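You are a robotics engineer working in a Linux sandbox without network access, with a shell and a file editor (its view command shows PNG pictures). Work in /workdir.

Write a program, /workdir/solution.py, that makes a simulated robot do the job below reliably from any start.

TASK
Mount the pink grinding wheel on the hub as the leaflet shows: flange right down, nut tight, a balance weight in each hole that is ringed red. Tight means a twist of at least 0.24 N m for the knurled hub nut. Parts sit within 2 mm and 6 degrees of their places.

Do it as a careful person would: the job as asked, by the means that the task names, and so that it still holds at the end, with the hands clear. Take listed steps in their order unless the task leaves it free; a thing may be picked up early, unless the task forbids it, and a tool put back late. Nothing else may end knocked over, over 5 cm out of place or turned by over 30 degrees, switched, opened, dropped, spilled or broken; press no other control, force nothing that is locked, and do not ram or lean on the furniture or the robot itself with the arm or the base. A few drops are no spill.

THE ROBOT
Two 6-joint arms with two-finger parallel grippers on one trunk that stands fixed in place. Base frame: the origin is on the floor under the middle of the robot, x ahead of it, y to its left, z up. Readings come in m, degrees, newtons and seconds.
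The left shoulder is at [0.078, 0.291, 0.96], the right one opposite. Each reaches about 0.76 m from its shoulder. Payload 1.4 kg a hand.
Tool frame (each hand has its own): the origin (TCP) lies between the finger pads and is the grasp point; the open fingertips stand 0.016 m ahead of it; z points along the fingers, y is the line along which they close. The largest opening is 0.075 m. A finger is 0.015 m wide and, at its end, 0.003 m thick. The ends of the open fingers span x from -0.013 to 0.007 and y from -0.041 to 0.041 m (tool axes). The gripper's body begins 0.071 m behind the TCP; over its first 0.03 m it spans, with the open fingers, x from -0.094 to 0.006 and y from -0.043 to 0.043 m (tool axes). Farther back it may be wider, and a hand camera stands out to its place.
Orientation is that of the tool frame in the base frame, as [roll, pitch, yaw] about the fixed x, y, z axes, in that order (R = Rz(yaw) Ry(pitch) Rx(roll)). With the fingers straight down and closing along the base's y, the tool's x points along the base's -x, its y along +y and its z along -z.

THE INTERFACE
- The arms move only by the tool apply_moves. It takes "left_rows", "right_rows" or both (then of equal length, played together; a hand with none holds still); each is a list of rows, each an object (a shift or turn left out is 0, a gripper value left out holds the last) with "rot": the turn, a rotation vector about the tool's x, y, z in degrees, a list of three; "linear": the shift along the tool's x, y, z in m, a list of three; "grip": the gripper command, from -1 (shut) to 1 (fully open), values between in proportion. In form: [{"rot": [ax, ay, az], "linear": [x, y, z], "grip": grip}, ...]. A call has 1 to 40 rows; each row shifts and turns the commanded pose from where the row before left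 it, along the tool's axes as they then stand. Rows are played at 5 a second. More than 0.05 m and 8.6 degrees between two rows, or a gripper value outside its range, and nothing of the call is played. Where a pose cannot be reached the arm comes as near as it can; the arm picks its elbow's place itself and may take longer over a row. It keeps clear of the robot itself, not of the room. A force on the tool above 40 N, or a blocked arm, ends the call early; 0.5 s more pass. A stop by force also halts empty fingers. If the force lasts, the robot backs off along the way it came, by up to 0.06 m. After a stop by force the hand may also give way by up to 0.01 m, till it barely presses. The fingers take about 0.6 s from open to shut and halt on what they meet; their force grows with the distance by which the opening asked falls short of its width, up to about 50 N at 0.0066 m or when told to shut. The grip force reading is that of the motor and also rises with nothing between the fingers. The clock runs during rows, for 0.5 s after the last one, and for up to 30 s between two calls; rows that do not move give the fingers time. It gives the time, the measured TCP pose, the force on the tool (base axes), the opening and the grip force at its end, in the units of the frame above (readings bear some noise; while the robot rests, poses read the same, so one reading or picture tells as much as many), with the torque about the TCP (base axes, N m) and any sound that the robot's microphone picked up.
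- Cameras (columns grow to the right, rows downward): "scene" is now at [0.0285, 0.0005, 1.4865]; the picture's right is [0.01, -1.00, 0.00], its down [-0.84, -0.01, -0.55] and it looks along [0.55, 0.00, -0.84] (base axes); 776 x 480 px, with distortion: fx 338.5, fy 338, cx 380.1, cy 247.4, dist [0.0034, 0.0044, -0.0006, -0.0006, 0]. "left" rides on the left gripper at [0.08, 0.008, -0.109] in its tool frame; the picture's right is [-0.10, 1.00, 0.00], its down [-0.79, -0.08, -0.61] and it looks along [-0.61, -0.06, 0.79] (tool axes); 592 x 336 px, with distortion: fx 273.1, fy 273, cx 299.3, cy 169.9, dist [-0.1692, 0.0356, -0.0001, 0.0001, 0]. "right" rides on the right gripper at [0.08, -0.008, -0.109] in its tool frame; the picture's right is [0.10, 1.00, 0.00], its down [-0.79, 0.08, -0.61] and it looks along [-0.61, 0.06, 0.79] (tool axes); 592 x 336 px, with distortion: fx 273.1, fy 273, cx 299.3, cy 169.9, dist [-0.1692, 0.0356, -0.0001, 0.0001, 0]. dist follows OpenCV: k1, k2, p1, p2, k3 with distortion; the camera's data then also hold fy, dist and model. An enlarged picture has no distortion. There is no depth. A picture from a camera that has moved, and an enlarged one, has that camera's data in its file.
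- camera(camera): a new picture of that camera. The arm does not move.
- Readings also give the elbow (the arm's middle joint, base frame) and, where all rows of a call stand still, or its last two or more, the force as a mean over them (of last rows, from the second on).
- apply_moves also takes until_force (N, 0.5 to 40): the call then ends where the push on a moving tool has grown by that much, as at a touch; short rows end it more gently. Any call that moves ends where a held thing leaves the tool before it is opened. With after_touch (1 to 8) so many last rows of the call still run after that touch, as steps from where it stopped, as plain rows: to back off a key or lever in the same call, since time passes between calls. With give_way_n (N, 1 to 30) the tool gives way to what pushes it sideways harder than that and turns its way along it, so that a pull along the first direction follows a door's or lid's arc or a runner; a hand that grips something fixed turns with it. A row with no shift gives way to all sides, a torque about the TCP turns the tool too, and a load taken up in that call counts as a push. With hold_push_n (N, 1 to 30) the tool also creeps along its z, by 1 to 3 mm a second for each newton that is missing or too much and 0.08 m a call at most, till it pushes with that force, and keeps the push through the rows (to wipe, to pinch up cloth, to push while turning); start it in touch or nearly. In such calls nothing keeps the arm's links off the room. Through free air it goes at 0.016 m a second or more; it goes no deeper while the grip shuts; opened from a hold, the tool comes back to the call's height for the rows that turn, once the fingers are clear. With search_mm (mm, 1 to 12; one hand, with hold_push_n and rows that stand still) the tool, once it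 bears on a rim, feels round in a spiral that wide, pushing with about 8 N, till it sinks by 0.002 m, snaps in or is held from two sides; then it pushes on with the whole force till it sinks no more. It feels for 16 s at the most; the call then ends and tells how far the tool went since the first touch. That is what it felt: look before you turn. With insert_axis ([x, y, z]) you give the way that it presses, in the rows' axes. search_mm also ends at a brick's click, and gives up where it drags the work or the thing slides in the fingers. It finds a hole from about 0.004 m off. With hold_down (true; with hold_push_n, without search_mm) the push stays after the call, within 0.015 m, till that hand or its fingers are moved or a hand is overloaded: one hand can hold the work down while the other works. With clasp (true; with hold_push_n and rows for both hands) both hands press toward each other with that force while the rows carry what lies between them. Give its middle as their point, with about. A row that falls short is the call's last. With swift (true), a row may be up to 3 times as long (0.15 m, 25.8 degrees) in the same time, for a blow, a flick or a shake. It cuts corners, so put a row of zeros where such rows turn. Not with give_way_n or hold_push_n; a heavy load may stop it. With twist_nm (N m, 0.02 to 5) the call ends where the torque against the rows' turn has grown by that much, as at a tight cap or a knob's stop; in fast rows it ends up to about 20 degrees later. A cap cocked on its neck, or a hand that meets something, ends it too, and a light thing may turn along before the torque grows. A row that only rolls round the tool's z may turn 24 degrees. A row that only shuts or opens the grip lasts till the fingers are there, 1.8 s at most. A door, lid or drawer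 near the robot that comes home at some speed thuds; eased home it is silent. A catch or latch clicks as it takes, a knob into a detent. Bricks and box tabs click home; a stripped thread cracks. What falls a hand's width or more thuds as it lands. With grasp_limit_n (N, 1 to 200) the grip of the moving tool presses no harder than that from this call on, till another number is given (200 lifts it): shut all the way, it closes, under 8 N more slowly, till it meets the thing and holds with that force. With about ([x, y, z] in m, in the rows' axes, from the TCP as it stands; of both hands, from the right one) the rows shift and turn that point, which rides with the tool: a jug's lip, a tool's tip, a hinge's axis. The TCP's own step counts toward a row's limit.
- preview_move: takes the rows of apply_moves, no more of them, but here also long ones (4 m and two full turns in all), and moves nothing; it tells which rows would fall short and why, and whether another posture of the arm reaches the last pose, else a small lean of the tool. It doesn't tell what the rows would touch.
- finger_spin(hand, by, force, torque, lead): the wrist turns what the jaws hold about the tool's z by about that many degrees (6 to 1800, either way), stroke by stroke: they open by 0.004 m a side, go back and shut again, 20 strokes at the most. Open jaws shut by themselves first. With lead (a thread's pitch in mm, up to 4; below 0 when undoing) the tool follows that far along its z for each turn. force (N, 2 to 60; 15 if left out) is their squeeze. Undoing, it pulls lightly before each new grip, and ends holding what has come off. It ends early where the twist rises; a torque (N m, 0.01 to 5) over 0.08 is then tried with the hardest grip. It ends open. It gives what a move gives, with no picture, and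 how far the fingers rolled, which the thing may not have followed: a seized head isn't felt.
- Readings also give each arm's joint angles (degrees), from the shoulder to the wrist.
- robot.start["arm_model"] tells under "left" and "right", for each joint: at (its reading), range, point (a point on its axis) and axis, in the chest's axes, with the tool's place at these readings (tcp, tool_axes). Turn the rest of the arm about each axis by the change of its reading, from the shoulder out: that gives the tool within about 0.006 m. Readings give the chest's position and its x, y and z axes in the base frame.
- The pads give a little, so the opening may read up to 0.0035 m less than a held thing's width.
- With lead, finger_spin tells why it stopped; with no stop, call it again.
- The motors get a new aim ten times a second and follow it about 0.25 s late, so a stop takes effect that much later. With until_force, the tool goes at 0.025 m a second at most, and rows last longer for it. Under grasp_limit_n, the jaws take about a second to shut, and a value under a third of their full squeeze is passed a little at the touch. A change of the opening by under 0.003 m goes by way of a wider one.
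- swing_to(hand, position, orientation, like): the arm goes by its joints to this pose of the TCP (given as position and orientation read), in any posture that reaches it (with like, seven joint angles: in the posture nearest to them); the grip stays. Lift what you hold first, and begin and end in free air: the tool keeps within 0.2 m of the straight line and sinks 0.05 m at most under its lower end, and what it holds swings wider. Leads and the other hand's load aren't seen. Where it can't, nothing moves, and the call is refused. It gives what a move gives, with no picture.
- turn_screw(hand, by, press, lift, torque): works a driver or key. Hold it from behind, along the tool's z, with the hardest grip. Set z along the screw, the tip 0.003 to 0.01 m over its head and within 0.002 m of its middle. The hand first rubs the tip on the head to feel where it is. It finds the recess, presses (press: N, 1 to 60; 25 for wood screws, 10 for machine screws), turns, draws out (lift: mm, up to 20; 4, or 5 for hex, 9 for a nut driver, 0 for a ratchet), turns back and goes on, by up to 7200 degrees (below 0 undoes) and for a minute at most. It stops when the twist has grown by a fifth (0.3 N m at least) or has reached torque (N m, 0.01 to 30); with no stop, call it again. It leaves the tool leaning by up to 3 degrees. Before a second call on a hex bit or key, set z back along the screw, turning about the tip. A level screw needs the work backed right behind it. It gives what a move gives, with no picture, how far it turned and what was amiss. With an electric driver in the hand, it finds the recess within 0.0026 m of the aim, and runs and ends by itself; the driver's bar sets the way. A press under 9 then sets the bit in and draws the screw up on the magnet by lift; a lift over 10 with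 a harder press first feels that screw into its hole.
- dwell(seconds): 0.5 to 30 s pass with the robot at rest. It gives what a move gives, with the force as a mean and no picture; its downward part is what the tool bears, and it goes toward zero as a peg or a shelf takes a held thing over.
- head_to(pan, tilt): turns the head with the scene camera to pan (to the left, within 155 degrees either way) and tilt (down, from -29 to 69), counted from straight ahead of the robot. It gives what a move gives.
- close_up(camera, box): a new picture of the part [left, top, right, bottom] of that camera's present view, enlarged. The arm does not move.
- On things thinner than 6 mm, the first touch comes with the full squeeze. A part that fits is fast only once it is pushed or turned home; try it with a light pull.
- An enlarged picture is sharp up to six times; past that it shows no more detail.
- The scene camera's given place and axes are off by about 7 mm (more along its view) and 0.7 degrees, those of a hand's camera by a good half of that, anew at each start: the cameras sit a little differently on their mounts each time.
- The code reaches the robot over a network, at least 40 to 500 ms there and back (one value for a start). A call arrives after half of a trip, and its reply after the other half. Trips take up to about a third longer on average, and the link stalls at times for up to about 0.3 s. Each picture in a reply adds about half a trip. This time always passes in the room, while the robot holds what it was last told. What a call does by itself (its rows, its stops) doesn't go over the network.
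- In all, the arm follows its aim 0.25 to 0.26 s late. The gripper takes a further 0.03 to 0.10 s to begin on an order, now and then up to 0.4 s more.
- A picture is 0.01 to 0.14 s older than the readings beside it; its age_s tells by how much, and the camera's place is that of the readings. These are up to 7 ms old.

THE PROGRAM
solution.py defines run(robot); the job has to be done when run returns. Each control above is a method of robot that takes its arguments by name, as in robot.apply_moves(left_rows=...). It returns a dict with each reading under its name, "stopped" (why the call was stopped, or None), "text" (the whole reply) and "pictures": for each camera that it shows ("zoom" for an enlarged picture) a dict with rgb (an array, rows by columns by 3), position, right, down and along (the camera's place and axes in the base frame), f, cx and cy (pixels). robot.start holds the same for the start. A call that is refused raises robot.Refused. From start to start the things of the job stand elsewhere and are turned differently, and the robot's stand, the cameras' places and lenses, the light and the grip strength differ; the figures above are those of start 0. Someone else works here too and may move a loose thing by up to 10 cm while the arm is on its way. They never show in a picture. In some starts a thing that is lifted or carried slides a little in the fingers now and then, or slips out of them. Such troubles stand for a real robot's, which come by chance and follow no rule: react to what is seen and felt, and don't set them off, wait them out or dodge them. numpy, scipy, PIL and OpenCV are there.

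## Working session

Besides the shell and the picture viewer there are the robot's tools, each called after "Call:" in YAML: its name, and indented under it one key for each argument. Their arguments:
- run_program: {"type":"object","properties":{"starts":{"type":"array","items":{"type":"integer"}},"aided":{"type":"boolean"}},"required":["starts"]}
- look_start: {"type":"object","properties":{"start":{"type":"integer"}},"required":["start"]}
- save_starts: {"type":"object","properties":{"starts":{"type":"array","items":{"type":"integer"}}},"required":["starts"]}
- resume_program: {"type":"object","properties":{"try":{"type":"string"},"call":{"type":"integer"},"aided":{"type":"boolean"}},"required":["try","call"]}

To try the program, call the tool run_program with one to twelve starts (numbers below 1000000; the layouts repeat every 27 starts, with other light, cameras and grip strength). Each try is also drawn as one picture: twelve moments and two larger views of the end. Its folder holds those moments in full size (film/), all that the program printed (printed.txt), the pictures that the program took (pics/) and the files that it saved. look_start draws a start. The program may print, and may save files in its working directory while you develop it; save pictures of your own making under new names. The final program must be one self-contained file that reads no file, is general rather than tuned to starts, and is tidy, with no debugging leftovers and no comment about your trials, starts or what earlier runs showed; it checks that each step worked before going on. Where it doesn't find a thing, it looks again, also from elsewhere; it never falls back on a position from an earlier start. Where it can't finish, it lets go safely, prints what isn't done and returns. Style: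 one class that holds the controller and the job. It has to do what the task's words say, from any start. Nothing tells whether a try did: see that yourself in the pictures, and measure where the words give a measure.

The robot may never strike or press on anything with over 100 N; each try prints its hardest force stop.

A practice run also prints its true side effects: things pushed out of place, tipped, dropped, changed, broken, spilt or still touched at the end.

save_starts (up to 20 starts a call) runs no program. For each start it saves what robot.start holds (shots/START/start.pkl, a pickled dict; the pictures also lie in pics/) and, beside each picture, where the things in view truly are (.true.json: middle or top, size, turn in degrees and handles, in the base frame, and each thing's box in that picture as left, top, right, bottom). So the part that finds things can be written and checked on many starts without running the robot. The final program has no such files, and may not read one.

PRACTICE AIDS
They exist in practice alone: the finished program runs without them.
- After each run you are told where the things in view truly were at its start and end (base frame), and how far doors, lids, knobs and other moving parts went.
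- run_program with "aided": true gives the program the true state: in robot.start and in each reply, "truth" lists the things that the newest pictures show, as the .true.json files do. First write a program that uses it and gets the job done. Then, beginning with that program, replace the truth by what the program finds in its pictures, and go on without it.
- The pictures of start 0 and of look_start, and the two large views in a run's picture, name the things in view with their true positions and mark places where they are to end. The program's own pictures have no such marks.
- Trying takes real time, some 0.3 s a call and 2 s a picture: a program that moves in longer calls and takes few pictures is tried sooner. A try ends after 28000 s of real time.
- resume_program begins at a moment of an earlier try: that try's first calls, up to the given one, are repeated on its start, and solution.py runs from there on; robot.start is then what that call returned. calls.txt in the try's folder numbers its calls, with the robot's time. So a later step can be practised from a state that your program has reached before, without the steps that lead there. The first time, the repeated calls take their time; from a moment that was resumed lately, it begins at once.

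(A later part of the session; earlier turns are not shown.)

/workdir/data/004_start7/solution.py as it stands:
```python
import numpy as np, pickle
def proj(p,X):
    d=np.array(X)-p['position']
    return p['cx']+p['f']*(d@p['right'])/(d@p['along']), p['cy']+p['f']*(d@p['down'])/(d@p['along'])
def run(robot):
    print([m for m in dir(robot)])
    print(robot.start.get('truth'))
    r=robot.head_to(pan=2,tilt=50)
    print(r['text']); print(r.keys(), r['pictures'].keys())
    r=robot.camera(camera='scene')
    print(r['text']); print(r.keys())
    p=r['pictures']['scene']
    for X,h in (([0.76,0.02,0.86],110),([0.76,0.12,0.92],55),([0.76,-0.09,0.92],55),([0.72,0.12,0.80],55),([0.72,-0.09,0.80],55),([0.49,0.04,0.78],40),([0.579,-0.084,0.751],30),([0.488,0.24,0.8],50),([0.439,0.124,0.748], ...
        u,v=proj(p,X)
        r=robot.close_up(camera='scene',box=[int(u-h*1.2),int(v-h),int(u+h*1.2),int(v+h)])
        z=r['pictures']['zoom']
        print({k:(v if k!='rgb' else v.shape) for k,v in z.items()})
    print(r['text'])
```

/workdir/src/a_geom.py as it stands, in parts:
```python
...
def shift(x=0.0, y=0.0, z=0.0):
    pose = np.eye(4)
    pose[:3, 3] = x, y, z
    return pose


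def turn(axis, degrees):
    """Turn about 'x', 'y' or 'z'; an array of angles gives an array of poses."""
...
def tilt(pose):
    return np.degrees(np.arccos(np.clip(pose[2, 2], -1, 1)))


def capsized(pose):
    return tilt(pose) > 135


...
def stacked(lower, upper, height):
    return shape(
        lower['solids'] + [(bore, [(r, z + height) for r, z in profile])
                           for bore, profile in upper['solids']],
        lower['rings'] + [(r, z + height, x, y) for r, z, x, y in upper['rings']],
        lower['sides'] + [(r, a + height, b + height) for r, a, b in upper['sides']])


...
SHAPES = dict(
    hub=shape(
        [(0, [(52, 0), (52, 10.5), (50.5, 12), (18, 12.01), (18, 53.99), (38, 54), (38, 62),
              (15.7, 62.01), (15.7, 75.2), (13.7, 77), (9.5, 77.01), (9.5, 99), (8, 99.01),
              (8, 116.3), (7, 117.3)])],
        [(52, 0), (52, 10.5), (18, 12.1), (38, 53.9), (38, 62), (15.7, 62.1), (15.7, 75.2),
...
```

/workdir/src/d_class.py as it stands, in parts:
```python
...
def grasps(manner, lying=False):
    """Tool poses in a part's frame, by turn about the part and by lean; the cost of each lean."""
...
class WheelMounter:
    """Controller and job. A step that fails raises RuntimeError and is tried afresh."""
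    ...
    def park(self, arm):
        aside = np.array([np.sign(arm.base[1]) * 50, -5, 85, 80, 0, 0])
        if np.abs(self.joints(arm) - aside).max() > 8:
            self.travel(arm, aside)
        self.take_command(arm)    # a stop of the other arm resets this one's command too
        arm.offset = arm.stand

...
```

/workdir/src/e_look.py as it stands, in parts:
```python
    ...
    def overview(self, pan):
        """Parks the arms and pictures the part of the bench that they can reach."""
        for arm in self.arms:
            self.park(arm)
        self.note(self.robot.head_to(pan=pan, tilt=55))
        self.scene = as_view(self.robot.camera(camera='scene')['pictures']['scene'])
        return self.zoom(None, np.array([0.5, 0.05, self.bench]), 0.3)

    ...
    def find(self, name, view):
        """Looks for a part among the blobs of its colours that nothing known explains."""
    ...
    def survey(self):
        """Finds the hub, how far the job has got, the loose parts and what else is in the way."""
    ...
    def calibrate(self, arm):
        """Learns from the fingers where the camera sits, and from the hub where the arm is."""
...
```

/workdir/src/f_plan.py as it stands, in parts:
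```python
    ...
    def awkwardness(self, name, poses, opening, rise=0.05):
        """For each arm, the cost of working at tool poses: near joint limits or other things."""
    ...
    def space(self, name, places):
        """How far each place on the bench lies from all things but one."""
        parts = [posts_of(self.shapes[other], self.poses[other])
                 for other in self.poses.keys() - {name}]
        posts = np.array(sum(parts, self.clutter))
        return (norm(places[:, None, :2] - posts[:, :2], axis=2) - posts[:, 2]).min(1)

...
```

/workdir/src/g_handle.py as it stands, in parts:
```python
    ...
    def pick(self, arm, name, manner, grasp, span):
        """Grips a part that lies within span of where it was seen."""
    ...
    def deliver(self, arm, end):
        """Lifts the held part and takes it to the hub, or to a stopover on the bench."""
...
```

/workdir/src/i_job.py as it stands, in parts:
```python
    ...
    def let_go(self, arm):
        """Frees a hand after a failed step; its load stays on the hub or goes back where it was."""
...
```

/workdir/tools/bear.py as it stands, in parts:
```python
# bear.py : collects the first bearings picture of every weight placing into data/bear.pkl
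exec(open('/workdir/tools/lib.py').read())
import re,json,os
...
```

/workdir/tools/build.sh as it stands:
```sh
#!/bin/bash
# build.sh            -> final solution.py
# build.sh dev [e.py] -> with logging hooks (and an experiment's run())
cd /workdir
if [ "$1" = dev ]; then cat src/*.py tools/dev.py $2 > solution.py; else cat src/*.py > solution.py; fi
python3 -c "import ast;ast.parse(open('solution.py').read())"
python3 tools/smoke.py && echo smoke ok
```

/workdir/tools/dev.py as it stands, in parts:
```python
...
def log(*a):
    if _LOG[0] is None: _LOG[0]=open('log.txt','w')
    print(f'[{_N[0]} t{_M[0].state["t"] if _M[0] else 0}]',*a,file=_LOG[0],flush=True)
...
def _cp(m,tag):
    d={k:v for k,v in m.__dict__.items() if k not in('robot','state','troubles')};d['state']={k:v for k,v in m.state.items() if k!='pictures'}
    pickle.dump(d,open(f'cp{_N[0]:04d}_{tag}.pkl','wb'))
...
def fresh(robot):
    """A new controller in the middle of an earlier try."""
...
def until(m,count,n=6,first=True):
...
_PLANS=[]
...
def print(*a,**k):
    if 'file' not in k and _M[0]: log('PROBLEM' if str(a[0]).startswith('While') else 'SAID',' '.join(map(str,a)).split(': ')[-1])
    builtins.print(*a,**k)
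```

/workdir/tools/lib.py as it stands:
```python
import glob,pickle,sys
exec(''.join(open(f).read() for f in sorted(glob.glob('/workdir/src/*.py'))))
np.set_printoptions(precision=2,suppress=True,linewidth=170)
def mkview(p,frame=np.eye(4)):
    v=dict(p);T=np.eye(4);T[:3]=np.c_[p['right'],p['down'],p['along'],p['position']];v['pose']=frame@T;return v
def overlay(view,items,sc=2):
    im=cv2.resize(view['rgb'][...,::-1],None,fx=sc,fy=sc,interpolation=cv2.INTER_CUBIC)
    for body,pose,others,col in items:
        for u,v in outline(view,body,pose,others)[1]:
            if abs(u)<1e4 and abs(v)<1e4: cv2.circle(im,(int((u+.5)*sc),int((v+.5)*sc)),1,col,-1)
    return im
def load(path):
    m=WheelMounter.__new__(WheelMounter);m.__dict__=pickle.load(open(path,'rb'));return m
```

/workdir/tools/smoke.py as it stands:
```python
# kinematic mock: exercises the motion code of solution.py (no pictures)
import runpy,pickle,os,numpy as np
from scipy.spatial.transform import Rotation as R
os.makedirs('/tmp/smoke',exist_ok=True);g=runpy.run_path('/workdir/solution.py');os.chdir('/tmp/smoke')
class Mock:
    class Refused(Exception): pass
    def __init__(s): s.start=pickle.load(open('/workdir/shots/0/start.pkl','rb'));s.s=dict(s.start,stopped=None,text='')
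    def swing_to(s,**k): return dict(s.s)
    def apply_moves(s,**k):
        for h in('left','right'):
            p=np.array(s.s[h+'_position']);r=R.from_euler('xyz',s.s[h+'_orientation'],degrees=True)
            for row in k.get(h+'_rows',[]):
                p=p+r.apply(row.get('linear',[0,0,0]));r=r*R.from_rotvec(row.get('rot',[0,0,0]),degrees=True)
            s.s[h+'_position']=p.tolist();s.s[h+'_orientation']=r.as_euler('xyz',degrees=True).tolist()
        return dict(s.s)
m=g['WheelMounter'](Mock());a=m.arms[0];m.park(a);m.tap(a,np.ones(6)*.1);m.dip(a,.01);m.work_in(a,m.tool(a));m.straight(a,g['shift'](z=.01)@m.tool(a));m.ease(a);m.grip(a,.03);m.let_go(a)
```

Call:
resume_program:
  try: "073_start160"
  call: 127

```text
start 160: the program ran to its end; ended at 241 s after 165 calls; force stops 0; side effects: none; picture: runs/074_start160/film.png
truly, at the start (base frame, m): pink grinding wheel middle [0.519, 0.188, 0.814], turned -109.0 degrees; wheel flange middle [0.601, -0.052, 0.751], turned -85.0 degrees; balance weight middle [0.382, -0.121, 0.751], turned 51.0 degrees; balance weight middle [0.501, -0.189, 0.751], turned 75.0 degrees; knurled hub nut middle [0.447, -0.056, 0.748], turned -43.0 degrees; wheel cradle middle [0.519, 0.188, 0.762], turned -109.0 degrees; small beech block middle [0.442, -0.16, 0.751], turned -90.0 degrees
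truly, at the end (base frame, m): pink grinding wheel middle [0.502, 0.05, 0.81], turned -148.0 degrees; wheel flange middle [0.601, -0.052, 0.751], turned -85.0 degrees; balance weight middle [0.382, -0.121, 0.751], turned 51.0 degrees; balance weight middle [0.501, -0.189, 0.751], turned 75.0 degrees; knurled hub nut middle [0.447, -0.056, 0.748], turned -43.0 degrees
[]
```

```bash
cd /workdir && cat runs/074_start160/log.txt | cut -c1-200 | head -70
```

```text
[2 t164.4] SURVEY []
[8 t167.1]   fit hub q 0.42 d [-25.5  -3.9 -13.4  -0.4   0.7  -0.7] at [504.6  41.6 736.6] tilt 0.8
[9 t167.1]   fit hub q 0.12 d [ 27.4 -26.6 -41.8   1.7  -0.8   0.6] at [ 235.  -152.5  708.2] tilt 1.8
[10 t167.1]   fit hub q 0.06 d [-27.6  10.7 -14.   -0.3  -0.2  -0.1] at [ 702.4 -334.5  736. ] tilt 0.3
[11 t167.1]   fit hub q 0.08 d [ 19.6 -33.4 -14.2   0.3  -3.1  -2.4] at [227.  -79.5 735.8] tilt 3.1
[12 t167.1]   fit hub q 0.04 d [ 27.  -20.   -5.6  -0.1  -0.3  -0.2] at [235.3  12.7 744.4] tilt 0.3
[18 t171.9]   fit hub q 0.42 d [-25.8  -0.9  -9.9  -0.3   0.2  -0.6] at [504.   40.9 740.1] tilt 0.3
[19 t171.9]   fit hub q 0.08 d [ 10.9  -9.5 -28.1  -0.2  -0.8  -0.2] at [240.9 -64.8 721.9] tilt 0.8
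[20 t171.9]   fit hub q 0.06 d [-31.7  12.9   3.2   1.3   0.2   3.4] at [ 705.6 -323.8  753.2] tilt 1.3
[21 t171.9]   fit hub q 0.04 d [ 55.3 -27.    9.3  -0.2  -2.7   0. ] at [212.6 117.7 759.3] tilt 2.7
[22 t171.9]   fit hub q 0.05 d [ 18.9  46.6 -15.4  -0.3   0.5  -0.3] at [239.1  68.4 734.6] tilt 0.6
[28 t176.9]   fit hub q 0.41 d [-25.7  -5.7 -10.4  -0.3   0.1  -0.7] at [502.5  42.3 739.6] tilt 0.3
[29 t176.9]   fit hub q 0.05 d [  2.3 -40.1  23.5   0.1  -0.   -0. ] at [230.1  88.6 773.5] tilt 0.1
[30 t176.9]   fit hub q 0.06 d [42.9 30.4  1.4 -0.8 -0.2  1.1] at [ 846.  -327.4  751.4] tilt 0.8
[31 t176.9]   fit hub q 0.04 d [ 23.8 -32.1  50.2   0.3  -0.5   0.1] at [ 178.9 -102.8  800.2] tilt 0.5
[32 t176.9]   fit hub q 0.04 d [ 19.2 -32.4 -14.3   0.7   0.1   0.1] at [237.4  21.1 735.7] tilt 0.7
[38 t181.7]   fit hub q 0.41 d [-25.   -2.8 -11.1  -0.3   0.3  -0.6] at [503.6  41.6 738.9] tilt 0.4
[39 t181.7]   fit hub q 0.12 d [ 28.  -28.4 -43.7   1.4  -0.9   0.4] at [ 235.6 -153.2  706.3] tilt 1.7
[40 t181.7]   fit hub q 0.06 d [-32.   12.4  -8.3  -0.6  -0.   -0.2] at [ 698.1 -332.4  741.7] tilt 0.6
[41 t181.7]   fit hub q 0.08 d [ 21.1 -20.8  22.3  -0.   -2.   -0.1] at [229.5 -66.8 772.3] tilt 2.0
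[42 t181.7]   fit hub q 0.05 d [18.8 15.5 39.8 -0.3 -0.1 -0.1] at [226.2  48.4 789.8] tilt 0.3
[42 t181.7] PROBLEM the hub is nowhere to be seen
[42 t181.7] SURVEY []
[48 t186.2]   fit hub q 0.41 d [-25.   -2.8 -10.9  -0.3   0.3  -0.6] at [503.6  41.7 739.1] tilt 0.4
[49 t186.2]   fit hub q 0.12 d [ 28.  -24.2 -44.1   1.6  -1.    0.1] at [ 235.6 -152.9  705.9] tilt 1.9
[50 t186.2]   fit hub q 0.06 d [-33.6  24.3  11.4   1.6   0.    1. ] at [ 696.5 -320.5  761.4] tilt 1.6
[51 t186.2]   fit hub q 0.08 d [ 21.3 -17.3  20.6   1.5  -1.8   1.6] at [229.8 -67.3 770.6] tilt 2.3
[52 t186.2]   fit hub q 0.04 d [ 26.2 -21.7   4.1   0.5  -1.2  -0.4] at [233.6   7.2 754.1] tilt 1.3
[58 t190.9]   fit hub q 0.42 d [-26.3  -0.3  -9.7  -0.3   0.2  -0.7] at [503.9  40.9 740.3] tilt 0.3
[59 t190.9]   fit hub q 0.10 d [-1.1  1.5 23.6  0.4  0.  -0.2] at [229.7 -55.1 773.6] tilt 0.4
[60 t190.9]   fit hub q 0.06 d [-37.2  15.1  10.    0.7  -0.4  -2.2] at [ 699.8 -321.5  760. ] tilt 0.8
[61 t190.9]   fit hub q 0.04 d [ 54.8 -27.9   9.6  -0.   -2.6   2.3] at [212.4 117.2 759.6] tilt 2.6
[62 t190.9]   fit hub q 0.04 d [ 20.5  49.8 -27.5   0.1   0.3  -0.1] at [241.8  69.7 722.5] tilt 0.3
[68 t196.0]   fit hub q 0.41 d [-25.7  -5.6 -10.6  -0.3   0.2  -0.6] at [502.6  42.4 739.4] tilt 0.3
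[69 t196.0]   fit hub q 0.05 d [ 18.9   5.1 -55.1  -0.1   2.   -0.9] at [246.5 132.9 694.9] tilt 2.0
[70 t196.0]   fit hub q 0.06 d [42.4 30.4  1.  -0.7  0.3 -1.1] at [ 845.4 -327.5  751. ] tilt 0.8
[71 t196.0]   fit hub q 0.06 d [ 19.2 -29.4  54.3  -1.1   0.6  -0.5] at [ 173.7 -102.   804.3] tilt 1.2
[72 t196.0]   fit hub q 0.04 d [ 20.9 -30.2 -21.    0.8  -0.1   0.7] at [238.8  22.3 729. ] tilt 0.8
[78 t200.8]   fit hub q 0.42 d [-24.4  -3.4 -12.8  -0.3   0.6  -0.6] at [504.3  41.6 737.2] tilt 0.7
[79 t200.8]   fit hub q 0.10 d [ 28.1 -29.1 -44.    1.5  -0.8  -0.9] at [ 235.5 -153.2  706. ] tilt 1.7
[80 t200.8]   fit hub q 0.06 d [-32.2  14.1  -5.5  -0.6   0.2   0.3] at [ 695.6 -331.3  744.5] tilt 0.7
[81 t200.8]   fit hub q 0.08 d [ 20.7 -21.4  24.2   1.5  -2.1   0.7] at [229.  -66.7 774.2] tilt 2.6
[82 t200.8]   fit hub q 0.04 d [ 28.7 -21.  -10.   -0.    0.    0. ] at [236.1  12.5 740. ] tilt 0.0
[82 t200.8] PROBLEM the hub is nowhere to be seen
[82 t200.8] SURVEY []
[88 t205.4]   fit hub q 0.43 d [-23.7  -3.4 -14.2  -0.3   0.8  -0.7] at [504.9  41.7 735.8] tilt 0.8
[89 t205.4]   fit hub q 0.11 d [ 28.5 -28.2 -43.    1.1  -1.5   2.6] at [ 236.  -153.3  707. ] tilt 1.9
[90 t205.4]   fit hub q 0.06 d [-51.2  25.4  14.5   2.   -0.9  -0.3] at [ 678.5 -318.8  764.5] tilt 2.2
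[91 t205.4]   fit hub q 0.09 d [ 18.5 -33.1 -13.7   0.3  -3.2  -1. ] at [226.8 -79.3 736.3] tilt 3.2
[92 t205.4]   fit hub q 0.04 d [ 26.2 -37.    2.5  -0.1  -0.5   0.2] at [233.6  -4.4 752.5] tilt 0.5
[98 t210.2]   fit hub q 0.42 d [-23.4  -0.6 -15.3  -0.3   1.   -0.7] at [506.5  40.9 734.7] tilt 1.0
[99 t210.2]   fit hub q 0.11 d [-1.4  1.  27.8  0.  -0.2 -0. ] at [228.7 -54.4 777.8] tilt 0.2
[100 t210.2]   fit hub q 0.06 d [-39.1  16.1  11.3   0.6  -0.2  -1.6] at [ 698.1 -320.9  761.3] tilt 0.7
[101 t210.2]   fit hub q 0.04 d [ 55.1 -26.7   9.2  -0.3  -2.7  -2.8] at [212.5 118.  759.2] tilt 2.7
[102 t210.2]   fit hub q 0.05 d [ 18.7  47.  -15.5  -0.3   0.5  -0.6] at [239.   68.7 734.5] tilt 0.6
[108 t215.2]   fit hub q 0.42 d [-24.5  -5.  -15.   -0.3   0.8  -0.7] at [504.7  42.7 735. ] tilt 0.9
[109 t215.2]   fit hub q 0.05 d [ 3.6 -9.1 21.3  0.1  0.1 -0.3] at [230.9 119.2 771.3] tilt 0.2
[110 t215.2]   fit hub q 0.05 d [35.2 32.7  8.3  0.2  0.1  0. ] at [ 838.5 -324.8  758.3] tilt 0.2
[111 t215.2]   fit hub q 0.05 d [ 19.6 -32.4  47.2  -1.    0.9  -1.3] at [ 174.9 -102.7  797.2] tilt 1.4
[112 t215.2]   fit hub q 0.04 d [ 17.6  20.4 -20.1   0.   -0.3  -0.1] at [239.5  73.5 729.9] tilt 0.3
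[118 t220.0]   fit hub q 0.42 d [-25.1  -3.  -11.5  -0.3   0.4  -0.6] at [503.7  41.5 738.5] tilt 0.5
[119 t220.0]   fit hub q 0.11 d [ 29.4 -28.9 -45.1   0.8  -1.9  -0.3] at [ 236.8 -154.2  704.9] tilt 2.0
[120 t220.0]   fit hub q 0.06 d [-52.4  26.4  15.6   1.9  -0.6   1.1] at [ 677.1 -318.6  765.6] tilt 1.9
[121 t220.0]   fit hub q 0.08 d [ 19.9 -33.9 -18.4   0.3  -2.9  -0.9] at [228.3 -80.4 731.6] tilt 2.9
[122 t220.0]   fit hub q 0.04 d [ 29.1 -21.2 -12.9  -1.1   0.2   0.8] at [236.6  11.1 737.1] tilt 1.1
[122 t220.0] PROBLEM the hub is nowhere to be seen
[122 t220.0] SURVEY []
[128 t224.6]   fit hub q 0.43 d [-24.6  -2.9 -12.6  -0.3   0.5  -0.6] at [504.2  41.6 737.4] tilt 0.6
[129 t224.6]   fit hub q 0.11 d [ 29.2 -28.8 -44.5   0.8  -1.7   0.2] at [ 236.6 -154.1  705.5] tilt 1.9
[130 t224.6]   fit hub q 0.06 d [-33.4  13.   -7.1  -0.7   0.4  -0.3] at [ 696.2 -332.   742.9] tilt 0.8
```

View /workdir/runs/074_start160/film.png

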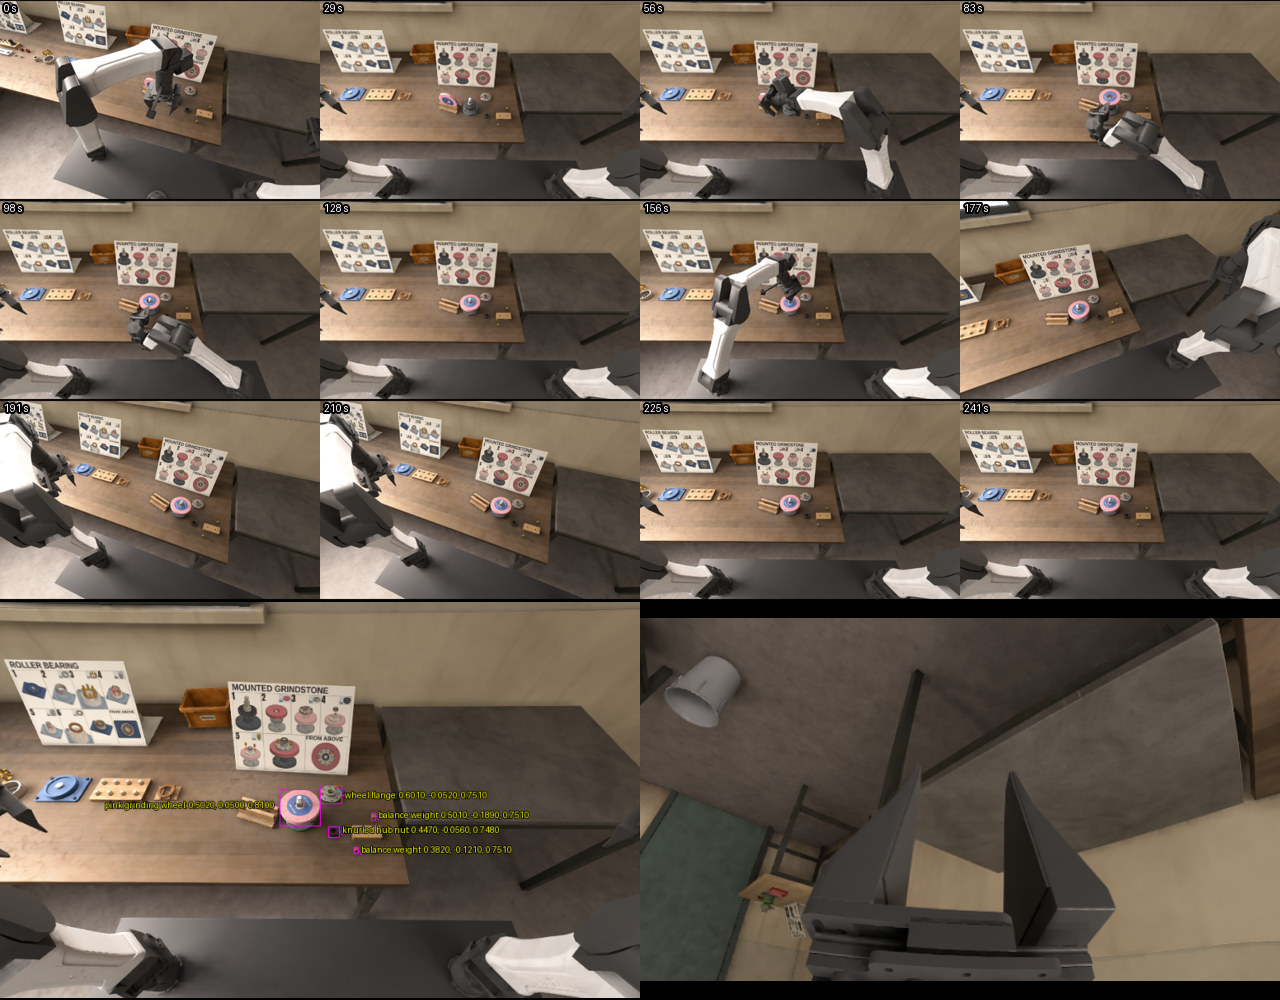

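```bash
cd /workdir && sed -n 176,188p runs/073_start160/calls.txt | tr '\n' ';'; cat >> tools/dev.py <<'EOF'
def fresh_on(robot):
    """A new controller when the wheel is on already."""
    m=fresh(robot);H=m.shapes['hub'];m.shapes['hub']=dict(stacked(H,SHAPES['wheel'],70),mark=H['mark'])
    assert m.find('hub',m.overview(0));m.bench=m.poses['hub'][2,3]
    for a in m.arms: m.calibrate(a)
    m.shapes['hub']=H
    return m
EOF
cat > /tmp/e.py <<'EOF'
def run(robot): until(fresh_on(robot),2,4,first=False)
EOF
tools/build.sh dev /tmp/e.py
```

```text
176 207.8 s close_up;177 209.2 s apply_moves;178 214.5 s apply_moves;179 214.6 s close_up;180 214.8 s close_up;181 215.0 s close_up;182 215.3 s close_up;183 215.5 s close_up;184 215.8 s close_up;185 216.1 s close_up;186 221.5 s apply_moves;187 222.3 s swing_to;188 222.4 s close_up;smoke ok
```

Call:
resume_program:
  try: "073_start160"
  call: 182

```text
start 160: the program ran to its end; ended at 464 s after 289 calls; force stops 0; side effects: wheel flange on the floor; picture: runs/075_start160/film.png
truly, at the start (base frame, m): pink grinding wheel middle [0.519, 0.188, 0.814], turned -109.0 degrees; wheel flange middle [0.601, -0.052, 0.751], turned -85.0 degrees; balance weight middle [0.382, -0.121, 0.751], turned 51.0 degrees; balance weight middle [0.501, -0.189, 0.751], turned 75.0 degrees; knurled hub nut middle [0.447, -0.056, 0.748], turned -43.0 degrees; wheel cradle middle [0.519, 0.188, 0.762], turned -109.0 degrees; small beech block middle [0.442, -0.16, 0.751], turned -90.0 degrees
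truly, at the end (base frame, m): pink grinding wheel middle [0.502, 0.05, 0.81], turned -148.0 degrees; balance weight middle [0.382, -0.121, 0.751], turned 51.0 degrees; balance weight middle [0.501, -0.189, 0.751], turned 75.0 degrees; knurled hub nut middle [0.447, -0.056, 0.748], turned -43.0 degrees
['wheel']
```

```bash
cd /workdir && cat runs/075_start160/log.txt | cut -c1-200 | sed -n 18,100p
```

```text
[22 t247.0] CALIBRATE ['right']
[23 t247.0] TEXT apply_moves ['heard: thud']
[23 t248.2]   grip (0.075,) 0.0749 0.0
[24 t253.4]     follow r 1 [ 32.  43.  52.  68. -11. -32.] err [ 0.22 -0.15  0.25 -0.76 -0.38 -0.2 ] bias [-0.1  0.  -0.1  0.2  0.1  0.1] lag [0.4 1.3 1.  1.2 1.1 1. ]
[25 t253.4]   fit x q 0.76 d [-0.7 -1.5  0.9  0.1  0.1 -0. ] at [465.1 -34.6 953.2] tilt 159.3
[26 t253.4]   fit hub q 0.83 d [ 34.6 -89.6 -43.  -13.9  -3.    0.1] at [492.8  53.3 736.1] tilt 3.4
[27 t253.4]   fit hub q 0.85 d [-0.1 -0.2  0.6 -0.2 -0.1  0. ] at [492.7  53.  736.7] tilt 3.2
[28 t257.4]     follow r 1 [43. 43. 51. 69. 11. 32.] err [-0.18  0.18 -0.09  0.49 -0.3  -0.15] bias [-0.   0.  -0.1  0.1  0.2  0.1] lag [0.4 1.3 0.9 1.1 1.2 1. ]
[29 t257.4]   fit x q 0.74 d [-0.   0.   0.1  0.1  0.  -0. ] at [415.8  24.8 950.4] tilt 160.7
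[30 t257.4]   fit hub q 0.88 d [-64.6 -88.1 -47.5 -12.9  12.5  -1.9] at [495.6  46.1 732.3] tilt 3.0
[31 t257.4]   fit hub q 0.82 d [-0.2  0.2  0.4  0.1  0.1  0.2] at [495.4  46.4 732.7] tilt 3.1
[31 t257.4]   reconcile [ 0.07 -0.09 -0.05 -1.2   2.48  0.  ] [-11.7    0.52   3.78] res [array([-0.3,  0. ,  0.1, -0. , -0.3, -0. ])]
[32 t260.7]     follow r 1 [37. 41. 58. 64. -1.  2.] err [ 0.01  0.76 -0.01  0.42  0.39  0.18] bias [-0.  -0.2 -0.  -0.   0.1  0.1] lag [0.4 1.5 1.  1.2 1.3 1.1]
[33 t260.7]   fit hub q 0.87 d [-0.1  1.5 -0.4  0.2  0.3 -0.4] at [501.7  43.1 741.9] tilt 0.4
[34 t260.7]   fit hub q 0.86 d [-0.2 -0.1  0.3 -0.   0.1  0.1] at [501.5  43.  742.1] tilt 0.5
[34 t260.7]   reconcile [ 0.07 -0.08 -0.04 -1.32  2.59 -0.17] [-12.68  -0.13   3.65] res [array([-0.5,  0.7, -0. ,  0. , -0.1, -0.2]), array([ 0.1, -0.7,  0.1, -0.1, -0.1,  0.1])]
[35 t266.4]     follow r 1 [-50.  -5.  85.  80.   1.  -1.] err [ 0.07 -0.21  0.1  -0.11  1.33 -0.52] bias [-0.  -0.2 -0.1 -0.  -0.1  0.2] lag [0.4 1.5 0.9 1.2 1.1 1. ]
[36 t267.2] SURVEY []
[42 t269.9]   fit wheel q 0.84 d [ -0.1  -0.2 -27.4   0.    0.   -0. ] at [501.9  41.8 812.5] tilt 0.3
[42 t269.9] INSPECT wheel q 0.83 aside -0.1 height 0.1 tilt 0.3 yaw 0.0
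[43 t269.9]   fit flange q 0.22 d [-15.4  21.3   9.2   0.5  -0.4   2.7] at [492.7 135.6 751.4] tilt 0.7
[43 t269.9]   fit flange q 0.27 d [-11.1  26.  -10.6   0.4   0.   -0.9] at [497.  140.3 753.7] tilt 179.6
[44 t269.9]   fit flange q 0.13 d [-39.1  31.6 -10.2   0.4   1.7  22. ] at [ 466.4 -182.8  732.1] tilt 1.8
[44 t269.9]   fit flange q 0.11 d [-42.3  34.2  -4.8  -0.2  -0.8  -1.4] at [ 463.1 -180.2  759.5] tilt 179.2
[45 t269.9]   fit flange q 0.14 d [16.2 -8.1 54.5  0.5 -0.6 32.2] at [ 399.2 -150.5  796.8] tilt 0.7
[45 t269.9]   fit flange q 0.15 d [ 38.9 -14.3   7.6   0.1   0.    0.2] at [ 421.8 -156.6  771.9] tilt 179.9
[46 t269.9]   fit flange q 0.13 d [ 18.6 -33.9  51.8  -1.   -2.1  11.1] at [ 400.3 -151.   794.1] tilt 2.3
[46 t269.9]   fit flange q 0.14 d [ 30.7 -37.2  20.4   0.5  -0.4   0.8] at [ 412.3 -154.3  784.7] tilt 179.4
[47 t269.9]   fit flange q 0.24 d [-33.5  15.1  14.7  -0.4   0.9   0.7] at [488.  131.7 757. ] tilt 0.9
[47 t269.9]   fit flange q 0.22 d [-26.5  16.8 -13.8  -0.6   0.2  -0.7] at [495.1 133.4 750.5] tilt 179.3
[48 t269.9]   fit flange q 0.13 d [ 10.4  -9.3 -53.5  -0.1  -1.1  -0.2] at [ 521.9 -331.9  688.8] tilt 1.1
[48 t269.9]   fit flange q 0.10 d [-4.1 -2.9 23.3  0.1 -0.3  0. ] at [ 507.5 -325.5  787.6] tilt 179.7
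[49 t269.9]   fit flange q 0.20 d [ 11.3  13.1 -17.4  -0.2   1.7   4.4] at [ 459.7 -163.4  724.9] tilt 1.7
[49 t269.9]   fit flange q 0.25 d [  4.1  15.3 -14.2  -0.8   0.6  -0. ] at [ 452.6 -161.2  750. ] tilt 179.0
[50 t269.9]   fit flange q 0.13 d [30.4 22.2  0.7  0.9 -0.2 -1.3] at [ 240. -159.  743.] tilt 0.9
[50 t269.9]   fit flange q 0.11 d [ 29.3  23.3 -12.2  -0.6   0.1  -1. ] at [ 238.9 -157.8  752. ] tilt 179.4
[51 t269.9]   fit flange q 0.06 d [ 8.8  0.4 31.2 -0.4 -0.1 37.4] at [ 702.  -329.5  773.5] tilt 0.4
[51 t269.9]   fit flange q 0.07 d [17.1 -5.2 13.1  0.4 -0.   0.1] at [ 710.3 -335.1  777.4] tilt 179.6
[52 t269.9]   fit flange q 0.10 d [ 20.3 -36.   -7.1  -0.    0.3  21.6] at [ 894.8 -267.9  735.1] tilt 0.3
[52 t269.9]   fit flange q 0.09 d [25.4 36.8  6.6 -0.6  0.4 -0.5] at [ 899.9 -195.   770.9] tilt 179.3
[53 t269.9]   fit nut q 0.64 d [-0.6 -1.3  1.9  0.5 -0.5 -0.4] at [445.2 -63.7 744.2] tilt 0.7
[54 t269.9]   fit weight q 0.76 d [ 1.5 -0.4 -0.9  0.  -0.3  0. ] at [ 380.7 -129.1  741.4] tilt 0.3
[55 t269.9]   fit weight q 0.75 d [ 3.7 -0.5 -1.1 -0.1 -0.4  0.1] at [ 500.1 -199.   741.2] tilt 0.4
[57 t269.9]   fit flange q 0.24 d [-9.1 23.6  8.8  0.3 -1.3 34.6] at [493.3 135.8 751.1] tilt 1.3
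[57 t269.9]   fit flange q 0.27 d [  3.3  30.4 -24.4   0.9   1.   -3.3] at [505.6 142.7 739.9] tilt 178.6
[58 t269.9]   fit flange q 0.27 d [-25.5  19.2   7.4  -1.3  -1.1  34.2] at [494.2 135.2 749.7] tilt 1.7
[58 t269.9]   fit flange q 0.23 d [-26.7  20.4  -4.4   0.4  -0.2  -1. ] at [492.9 136.4 759.9] tilt 179.5
[59 t269.9]   fit flange q 0.26 d [-18.7  33.   -4.2  -1.4   0.1  -0.6] at [606.2 840.3 738.1] tilt 1.4
[59 t269.9]   fit flange q 0.23 d [-15.5  48.1 -25.   -0.3  -0.1  -0.3] at [609.4 855.5 739.3] tilt 179.6
[60 t269.9]   fit flange q 0.23 d [ 20.1  62.2 -43.4  -0.5   0.3  -1.5] at [628.6 784.3 698.8] tilt 0.6
[60 t269.9]   fit flange q 0.29 d [  3.6  38.8 -32.4  -0.4   1.3   3.6] at [612.1 760.9 731.9] tilt 178.7
[61 t269.9]   fit flange q 0.24 d [ -1.2 -42.3  30.7  -0.8  -0.3  37. ] at [607.4 589.8 773. ] tilt 0.9
[61 t269.9]   fit flange q 0.26 d [  0.2  -4.4 -23.4   0.3  -0.3   0.8] at [608.8 627.7 740.9] tilt 179.6
[62 t269.9]   fit flange q 0.24 d [ -5.4 -16.7  68.3   0.8   0.1  14.4] at [578.8 815.1 810.6] tilt 0.8
[62 t269.9]   fit flange q 0.46 d [-3.2 -6.9 56.8 -1.6  0.2 -0.4] at [581.  824.9 821. ] tilt 178.3
[63 t269.9]   fit flange q 0.18 d [ 18.9  -3.6 -38.8   0.   -0.5   5.8] at [465.1 -66.9 703.4] tilt 0.5
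[63 t269.9]   fit flange q 0.12 d [  3.8 -18.6  17.1  -0.2  -0.6   0.2] at [450.  -81.8 781.4] tilt 179.3
[64 t269.9]   fit flange q 0.04 d [ 5.7 14.3 32.8  0.1 -0.9 11.2] at [314.2 746.4 775.1] tilt 0.9
[64 t269.9]   fit flange q 0.08 d [-0.6 -6.9 38.5 -0.  -0.9  0.7] at [307.9 725.2 802.8] tilt 179.1
[65 t269.9]   fit flange q 0.23 d [-11.2 -43.9  30.6   0.6   0.1  14.4] at [608.9 591.3 772.9] tilt 0.6
[65 t269.9]   fit flange q 0.26 d [-18.  -14.9 -14.4  -0.3   0.1  -0.1] at [602.1 620.3 749.9] tilt 179.7
[66 t269.9]   fit flange q 0.05 d [ 17.8 -21.8 -13.9  -0.1  -0.4  11.9] at [327.5 661.5 728.4] tilt 0.5
[66 t269.9]   fit flange q 0.08 d [-3.6 -6.3 43.  -0.  -0.9 -0.8] at [306.1 677.  807.3] tilt 179.1
[67 t280.2]   grip (0.075,) 0.0749 0.1
[68 t285.4]     follow l 1 [-7. 46. 59. 61. 37. 71.] err [-0.39  0.27  0.11  0.13  0.28  0.3 ] bias [ 0.1 -0.2 -0.2 -0.  -0.2 -0. ] lag [0.3 1.5 1.  1.3 1.4 1. ]
[69 t285.4]   fit x q 0.81 d [-2.6 -1.  -0.9  0.7 -0.6 -0.4] at [499.2  40.6 741.3] tilt 0.6
[71 t285.4]   fit flange q 0.34 d [29.8 13.7 -2.7  0.7  0.  24.4] at [499.8 133.8 739.6] tilt 0.7
[71 t285.4]   fit flange q 0.22 d [ 38.8 -13.2  33.1  -0.3   0.7  -2.3] at [508.8 107.  797.4] tilt 179.3
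[72 t285.4]   fit flange q 0.22 d [ 65.9 -19.6 -44.3   0.    1.    0.4] at [774.9  34.7 698. ] tilt 1.0
[72 t285.4]   fit flange q 0.23 d [11.7 27.7 10.4 -1.3  0.7  1.1] at [720.7  82.  774.7] tilt 178.6
[73 t285.4]   fit flange q 0.33 d [ 7.3 30.5 45.2 -1.6  1.  -0.5] at [511.6 101.  787.5] tilt 1.9
[73 t285.4]   fit flange q 0.39 d [ 7.3 31.5 32.8 -1.6 -0.8 -1.1] at [511.6 102.  797.1] tilt 178.2
[74 t285.4]   fit flange q 0.44 d [-38.2 -11.9  30.1  -0.   -0.1  24. ] at [486.6 -54.8 772.4] tilt 0.1
[74 t285.4]   fit flange q 0.24 d [-3.6  3.7 -1.8 -0.1 -0.1 -0. ] at [521.1 -39.2 762.5] tilt 179.9
[75 t285.4]   fit flange q 0.10 d [ 52.2 -19.7  27.8  -0.1   0.4  35.5] at [648.2 117.8 770.1] tilt 0.4
[75 t285.4]   fit flange q 0.11 d [ 9.7 32.6 54.2 -0.3  0.1 -0.4] at [605.6 170.1 818.5] tilt 179.7
[76 t285.4]   fit flange q 0.36 d [  2.1 -10.4  22.3  -0.1  -0.1  12.2] at [443.4 -36.4 764.5] tilt 0.1
[76 t285.4]   fit flange q 0.31 d [ 42.1 -18.2  22.9   0.1   0.1   0. ] at [483.3 -44.2 787.2] tilt 179.9
[77 t293.4]     follow l 1 [50. -5. 85. 80. -1. -0.] err [-0.35 -0.14  0.2  -0.05 -0.52 -0.1 ] bias [ 0.2 -0.2 -0.2 -0.  -0.1  0. ] lag [0.4 1.4 0.9 1.3 1.3 1. ]
[80 t294.1]   fit flange q 0.21 d [ -2.   25.9 -24.7  -0.2  -0.2   2.6] at [511.7 140.2 717.6] tilt 0.2
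[80 t294.1]   fit flange q 0.24 d [-28.8  19.8   9.5   0.3  -0.1   0.2] at [484.9 134.1 773.8] tilt 179.6
[81 t294.1]   fit flange q 0.26 d [-7.4 24.5 10.7  0.1 -0.8 33.9] at [492.  135.3 752.9] tilt 0.8
[81 t294.1]   fit flange q 0.24 d [  1.3  30.3 -16.2  -0.1   0.5   2. ] at [500.6 141.1 748.1] tilt 179.5
```

View /workdir/runs/075_start160/film.png

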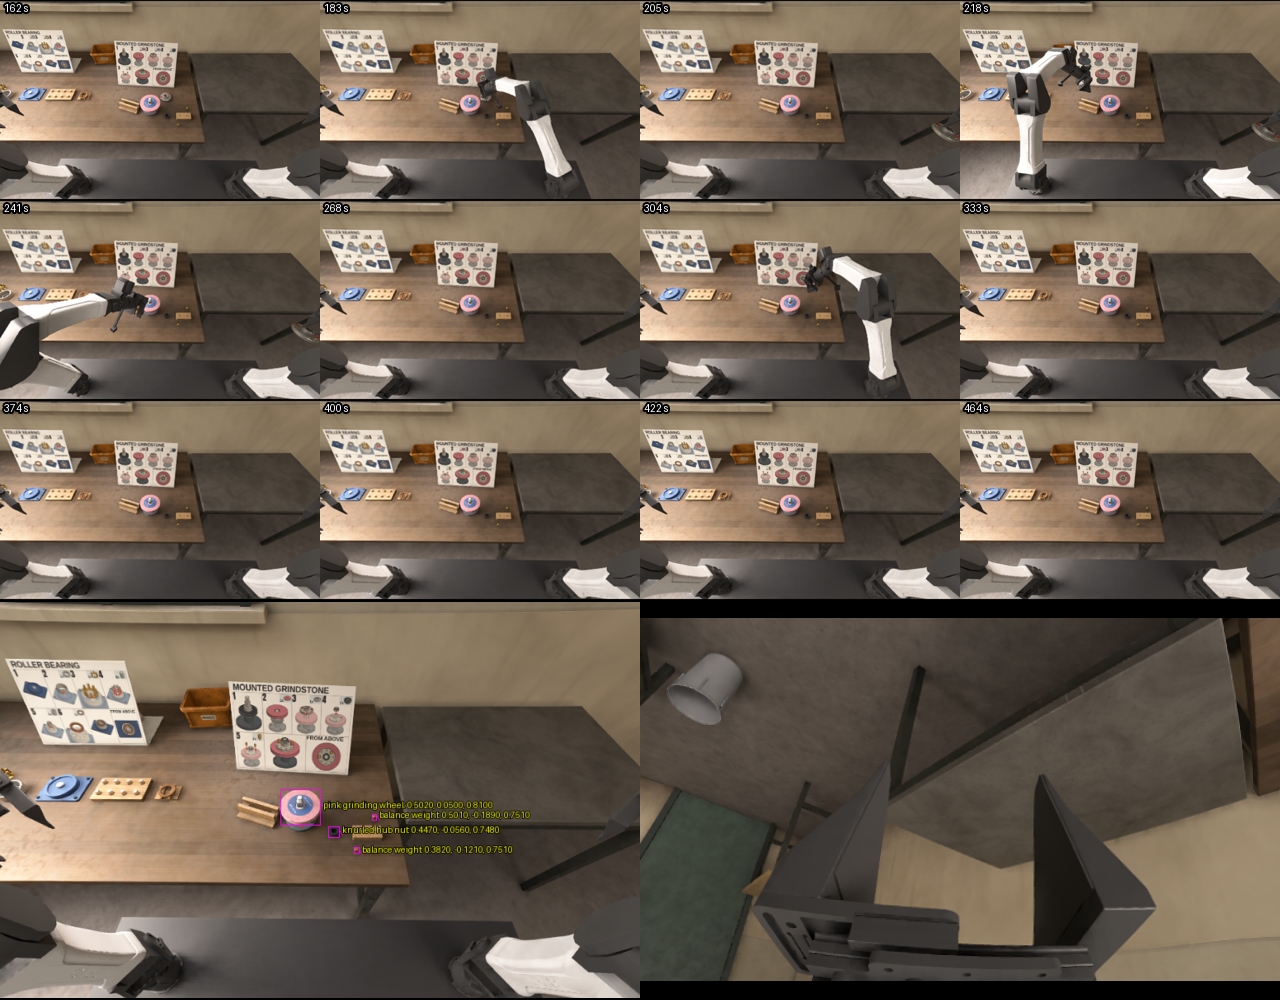

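```bash
cd /workdir && cat >> tools/dev.py <<'EOF'
def plan_capsize(m,rng,T=128,near=0.2):
    options,_=grasps('flange');leans=np.arange(-50,101,5.)
    taking=m.awkwardness('flange',m.poses['flange']@options,.05);best=None
    for _ in range(60):
        a,r=rng.uniform(0,6.28),rng.uniform(.1,near);P=m.poses['hub'][:3,3]+(r*np.cos(a),r*np.sin(a),0)
        if m.space('flange',P[None])[0]<.052 or P[0]<.36 or P[1]<-.2: continue
        ways=[]
        for j in np.flatnonzero(abs(leans)>=45):
            E=shift(*P+(0,0,.038))@turn('z',np.arange(0,360,10))@turn('y',T*np.sign(leans[j]))
            g=m.awkwardness('flange',E@options[0,j],.05)
            for k in(0,1):
                i=taking[k,:,j].argmin();ways.append((taking[k,i,j]+g[k].min(),k,options[i,j],E[g[k].argmin()]@options[0,j]@inv(options[i,j])))
        w=min(ways,key=lambda w:w[0])
        if best is None or w[0]<best[0]: best=w
        if w[0]<25: break
    return best
def capsize(m,seed,**k):
    m.survey()
    for a in m.arms: m.calibrate(a)
    for _ in range(3):
        cost,side,grasp,end=plan_capsize(m,np.random.default_rng(seed),**k);arm=m.arms[side]
        _PLANS.append((cost,'flange',arm,grasp,end))
        try:
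            m.pick(arm,'flange','flange',grasp,.02);m.deliver(arm,end);m.park(arm);break
        except RuntimeError as p:
            log('HARNESS',p);m.let_go(arm);m.survey()
            if 'flange' not in m.poses or capsized(m.poses['flange']): break
    _cp(m,'capsized')
EOF
cat > /tmp/t4.py <<'EOF'
exec(open('tools/lib.py').read())
s=open('tools/dev.py').read();exec(s[s.index('def plan_capsize'):s.index('def capsize')])
import time
for f in sorted(glob.glob('data/mc/flange_*.pkl'))[:12]:
    m=load(f);t=time.time();c,k,g,e=plan_capsize(m,np.random.default_rng(int(f[-6:-4])));print(f,round(c,1),k,round(180-tilt(g)),(e-m.poses['hub'])[:2,3]*1000,round(180-tilt(e@g)),round(time.time()-t,1))
EOF
python3 /tmp/t4.py
```

```text
data/mc/flange_00.pkl 840.9 0 55 [-148.99   88.81] 73 1.8
data/mc/flange_01.pkl 727.8 0 55 [ 36.47 120.85] 73 1.4
data/mc/flange_02.pkl 2082.2 1 55 [  71.29 -131.76] 73 1.3
data/mc/flange_03.pkl 768.3 1 90 [  20.69 -137.82] 38 0.9
data/mc/flange_04.pkl 800.2 0 50 [ 52.59 117.23] 78 0.8
data/mc/flange_05.pkl 731.4 1 50 [-126.24   90.49] 78 2.4
data/mc/flange_06.pkl 726.8 1 55 [  83.79 -116.19] 73 2.6
data/mc/flange_07.pkl 717.7 1 95 [-104.4  -109.66] 33 2.0
data/mc/flange_08.pkl 764.7 1 45 [-154.78   58.11] 83 3.5
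data/mc/flange_09.pkl 718.3 1 100 [-118.53 -106.36] 28 2.3
data/mc/flange_10.pkl 750.0 1 55 [104.62 -96.54] 73 2.1
data/mc/flange_11.pkl 725.3 0 90 [-83.   121.19] 38 2.4
```

```bash
cd /workdir && sed -i 's/def plan_capsize(m,rng,T=128/def plan_capsize(m,rng,T=122/; s/E=shift(\*P+(0,0,.038))/E=shift(*P+(0,0,.05))/; s/m.pick(arm,.flange.,.flange.,grasp,.02);m.deliver(arm,end);m.park(arm);break/m.pick(arm,"flange","flange",grasp,.02);m.lift(arm,m.bench+.07);m.travel(arm,m.nearest_joints(arm,shift(z=.06)@end@grasp));m.straight(arm,end@grasp);m.release(arm);m.park(arm);break/' tools/dev.py && sed -i 's/\[:12\]//' /tmp/t4.py && python3 /tmp/t4.py
```

```text
data/mc/flange_00.pkl 785.4 0 45 [113.82 129.15] 77 2.0
data/mc/flange_01.pkl 733.1 0 55 [ -42.71 -109.85] 67 1.6
data/mc/flange_02.pkl 884.4 1 55 [  92.84 -109.84] 67 1.4
data/mc/flange_03.pkl 766.2 1 90 [  40.84 -174.27] 32 1.0
data/mc/flange_04.pkl 729.5 1 45 [  37.69 -157.74] 77 0.9
data/mc/flange_05.pkl 725.9 1 45 [  35.55 -113.99] 77 2.5
data/mc/flange_06.pkl 733.1 1 45 [  48.33 -109.81] 77 2.8
data/mc/flange_07.pkl 717.7 1 95 [-104.4  -109.66] 27 2.1
data/mc/flange_08.pkl 759.2 1 45 [-133.69  -98.17] 77 3.8
data/mc/flange_09.pkl 718.2 1 100 [-118.53 -106.36] 22 2.5
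data/mc/flange_10.pkl 723.9 1 50 [-122.06  110.88] 72 2.1
data/mc/flange_11.pkl 725.1 0 90 [-73.7   89.97] 32 2.6
data/mc/flange_12.pkl 717.9 0 50 [-125.9    72.67] 72 2.9
data/mc/flange_13.pkl 714.7 0 50 [ 167.55 -106.41] 72 2.3
data/mc/flange_14.pkl 792.6 1 100 [-135.01   34.08] 22 2.7
data/mc/flange_16.pkl 755.0 1 95 [ -60.79 -106.04] 27 2.5
data/mc/flange_17.pkl 728.4 1 45 [-114.9  -104.16] 77 4.3
data/mc/flange_18.pkl 728.6 0 55 [-72.34 113.76] 67 2.1
data/mc/flange_19.pkl 745.9 0 45 [-63.64 159.6 ] 77 2.6
data/mc/flange_20.pkl 771.0 1 55 [-137.04 -101.18] 67 1.8
data/mc/flange_21.pkl 779.6 0 50 [103.97  54.93] 72 2.6
data/mc/flange_22.pkl 715.1 1 95 [-139.13  -90.46] 27 3.2
data/mc/flange_23.pkl 735.5 0 55 [116.79 126.06] 67 2.8
data/mc/flange_24.pkl 763.9 1 100 [-144.48  -61.37] 22 2.0
data/mc/flange_25.pkl 729.5 1 100 [-147.05 -102.05] 22 2.1
data/mc/flange_26.pkl 771.9 1 50 [-183.07    7.15] 72 2.3
```

```bash
cd /workdir && sed -i 's/def plan_capsize(m,rng,T=122/def plan_capsize(m,rng,T=128/; s/E=shift(\*P+(0,0,.05))/E=shift(*P+(0,0,.105))/; s/abs(leans)>=45/abs(leans)>=35/' tools/dev.py && python3 /tmp/t4.py
```

```text
data/mc/flange_00.pkl 4.4 1 50 [-82.99 -96.11] 78 0.3
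data/mc/flange_01.pkl 22.6 0 55 [ -66.73 -105.17] 73 1.3
data/mc/flange_02.pkl 76.8 1 55 [-120.4   -17.18] 73 1.8
data/mc/flange_03.pkl 3.5 0 50 [-78.32 109.71] 78 1.2
data/mc/flange_04.pkl 3.9 1 50 [  37.69 -157.74] 78 0.7
data/mc/flange_05.pkl 17.0 1 55 [  60.81 -170.26] 73 0.3
data/mc/flange_06.pkl 14.9 1 55 [  60.24 -187.95] 73 1.6
data/mc/flange_07.pkl 4.3 1 55 [  42.43 -140.53] 73 0.5
data/mc/flange_08.pkl 17.5 1 50 [-88.64  92.98] 78 1.1
data/mc/flange_09.pkl 2.6 1 55 [  37.57 -116.03] 73 1.4
data/mc/flange_10.pkl 5.1 1 50 [-155.99  -80.06] 78 0.6
data/mc/flange_11.pkl 4.7 1 50 [  62.7  -141.65] 78 0.4
data/mc/flange_12.pkl 3.4 0 50 [-72.15  99.68] 78 0.3
data/mc/flange_13.pkl 8.4 1 55 [  46.89 -117.11] 73 0.4
data/mc/flange_14.pkl 14.7 1 55 [  65.98 -119.03] 73 0.2
data/mc/flange_16.pkl 10.0 0 55 [111.96  75.09] 73 0.2
data/mc/flange_17.pkl 10.4 1 55 [-127.39  -11.51] 73 2.0
data/mc/flange_18.pkl 6.0 0 55 [-138.37  101.73] 73 0.3
data/mc/flange_19.pkl 3.1 0 50 [-63.64 159.6 ] 78 0.2
data/mc/flange_20.pkl 7.0 0 50 [109.9  105.38] 78 0.3
data/mc/flange_21.pkl 26.9 0 50 [-119.05  111.02] 78 2.9
data/mc/flange_22.pkl 4.0 0 50 [-79.97  89.38] 78 0.3
data/mc/flange_23.pkl 14.3 0 55 [133.93  56.78] 73 0.2
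data/mc/flange_24.pkl 7.7 0 50 [-142.06   31.54] 78 0.6
data/mc/flange_25.pkl 56.2 1 55 [  19.12 -148.03] 73 2.4
data/mc/flange_26.pkl 6.8 1 50 [  24.49 -168.22] 78 1.1
```

```bash
cd /workdir && cat > /tmp/e.py <<'EOF'
def run(robot):
    m=WheelMounter(robot);capsize(m,int(abs(robot.start['left_position'][0])*1e4)%1000);until(m,2,7,first=False)
EOF
tools/build.sh dev /tmp/e.py
```

```text
smoke ok
```

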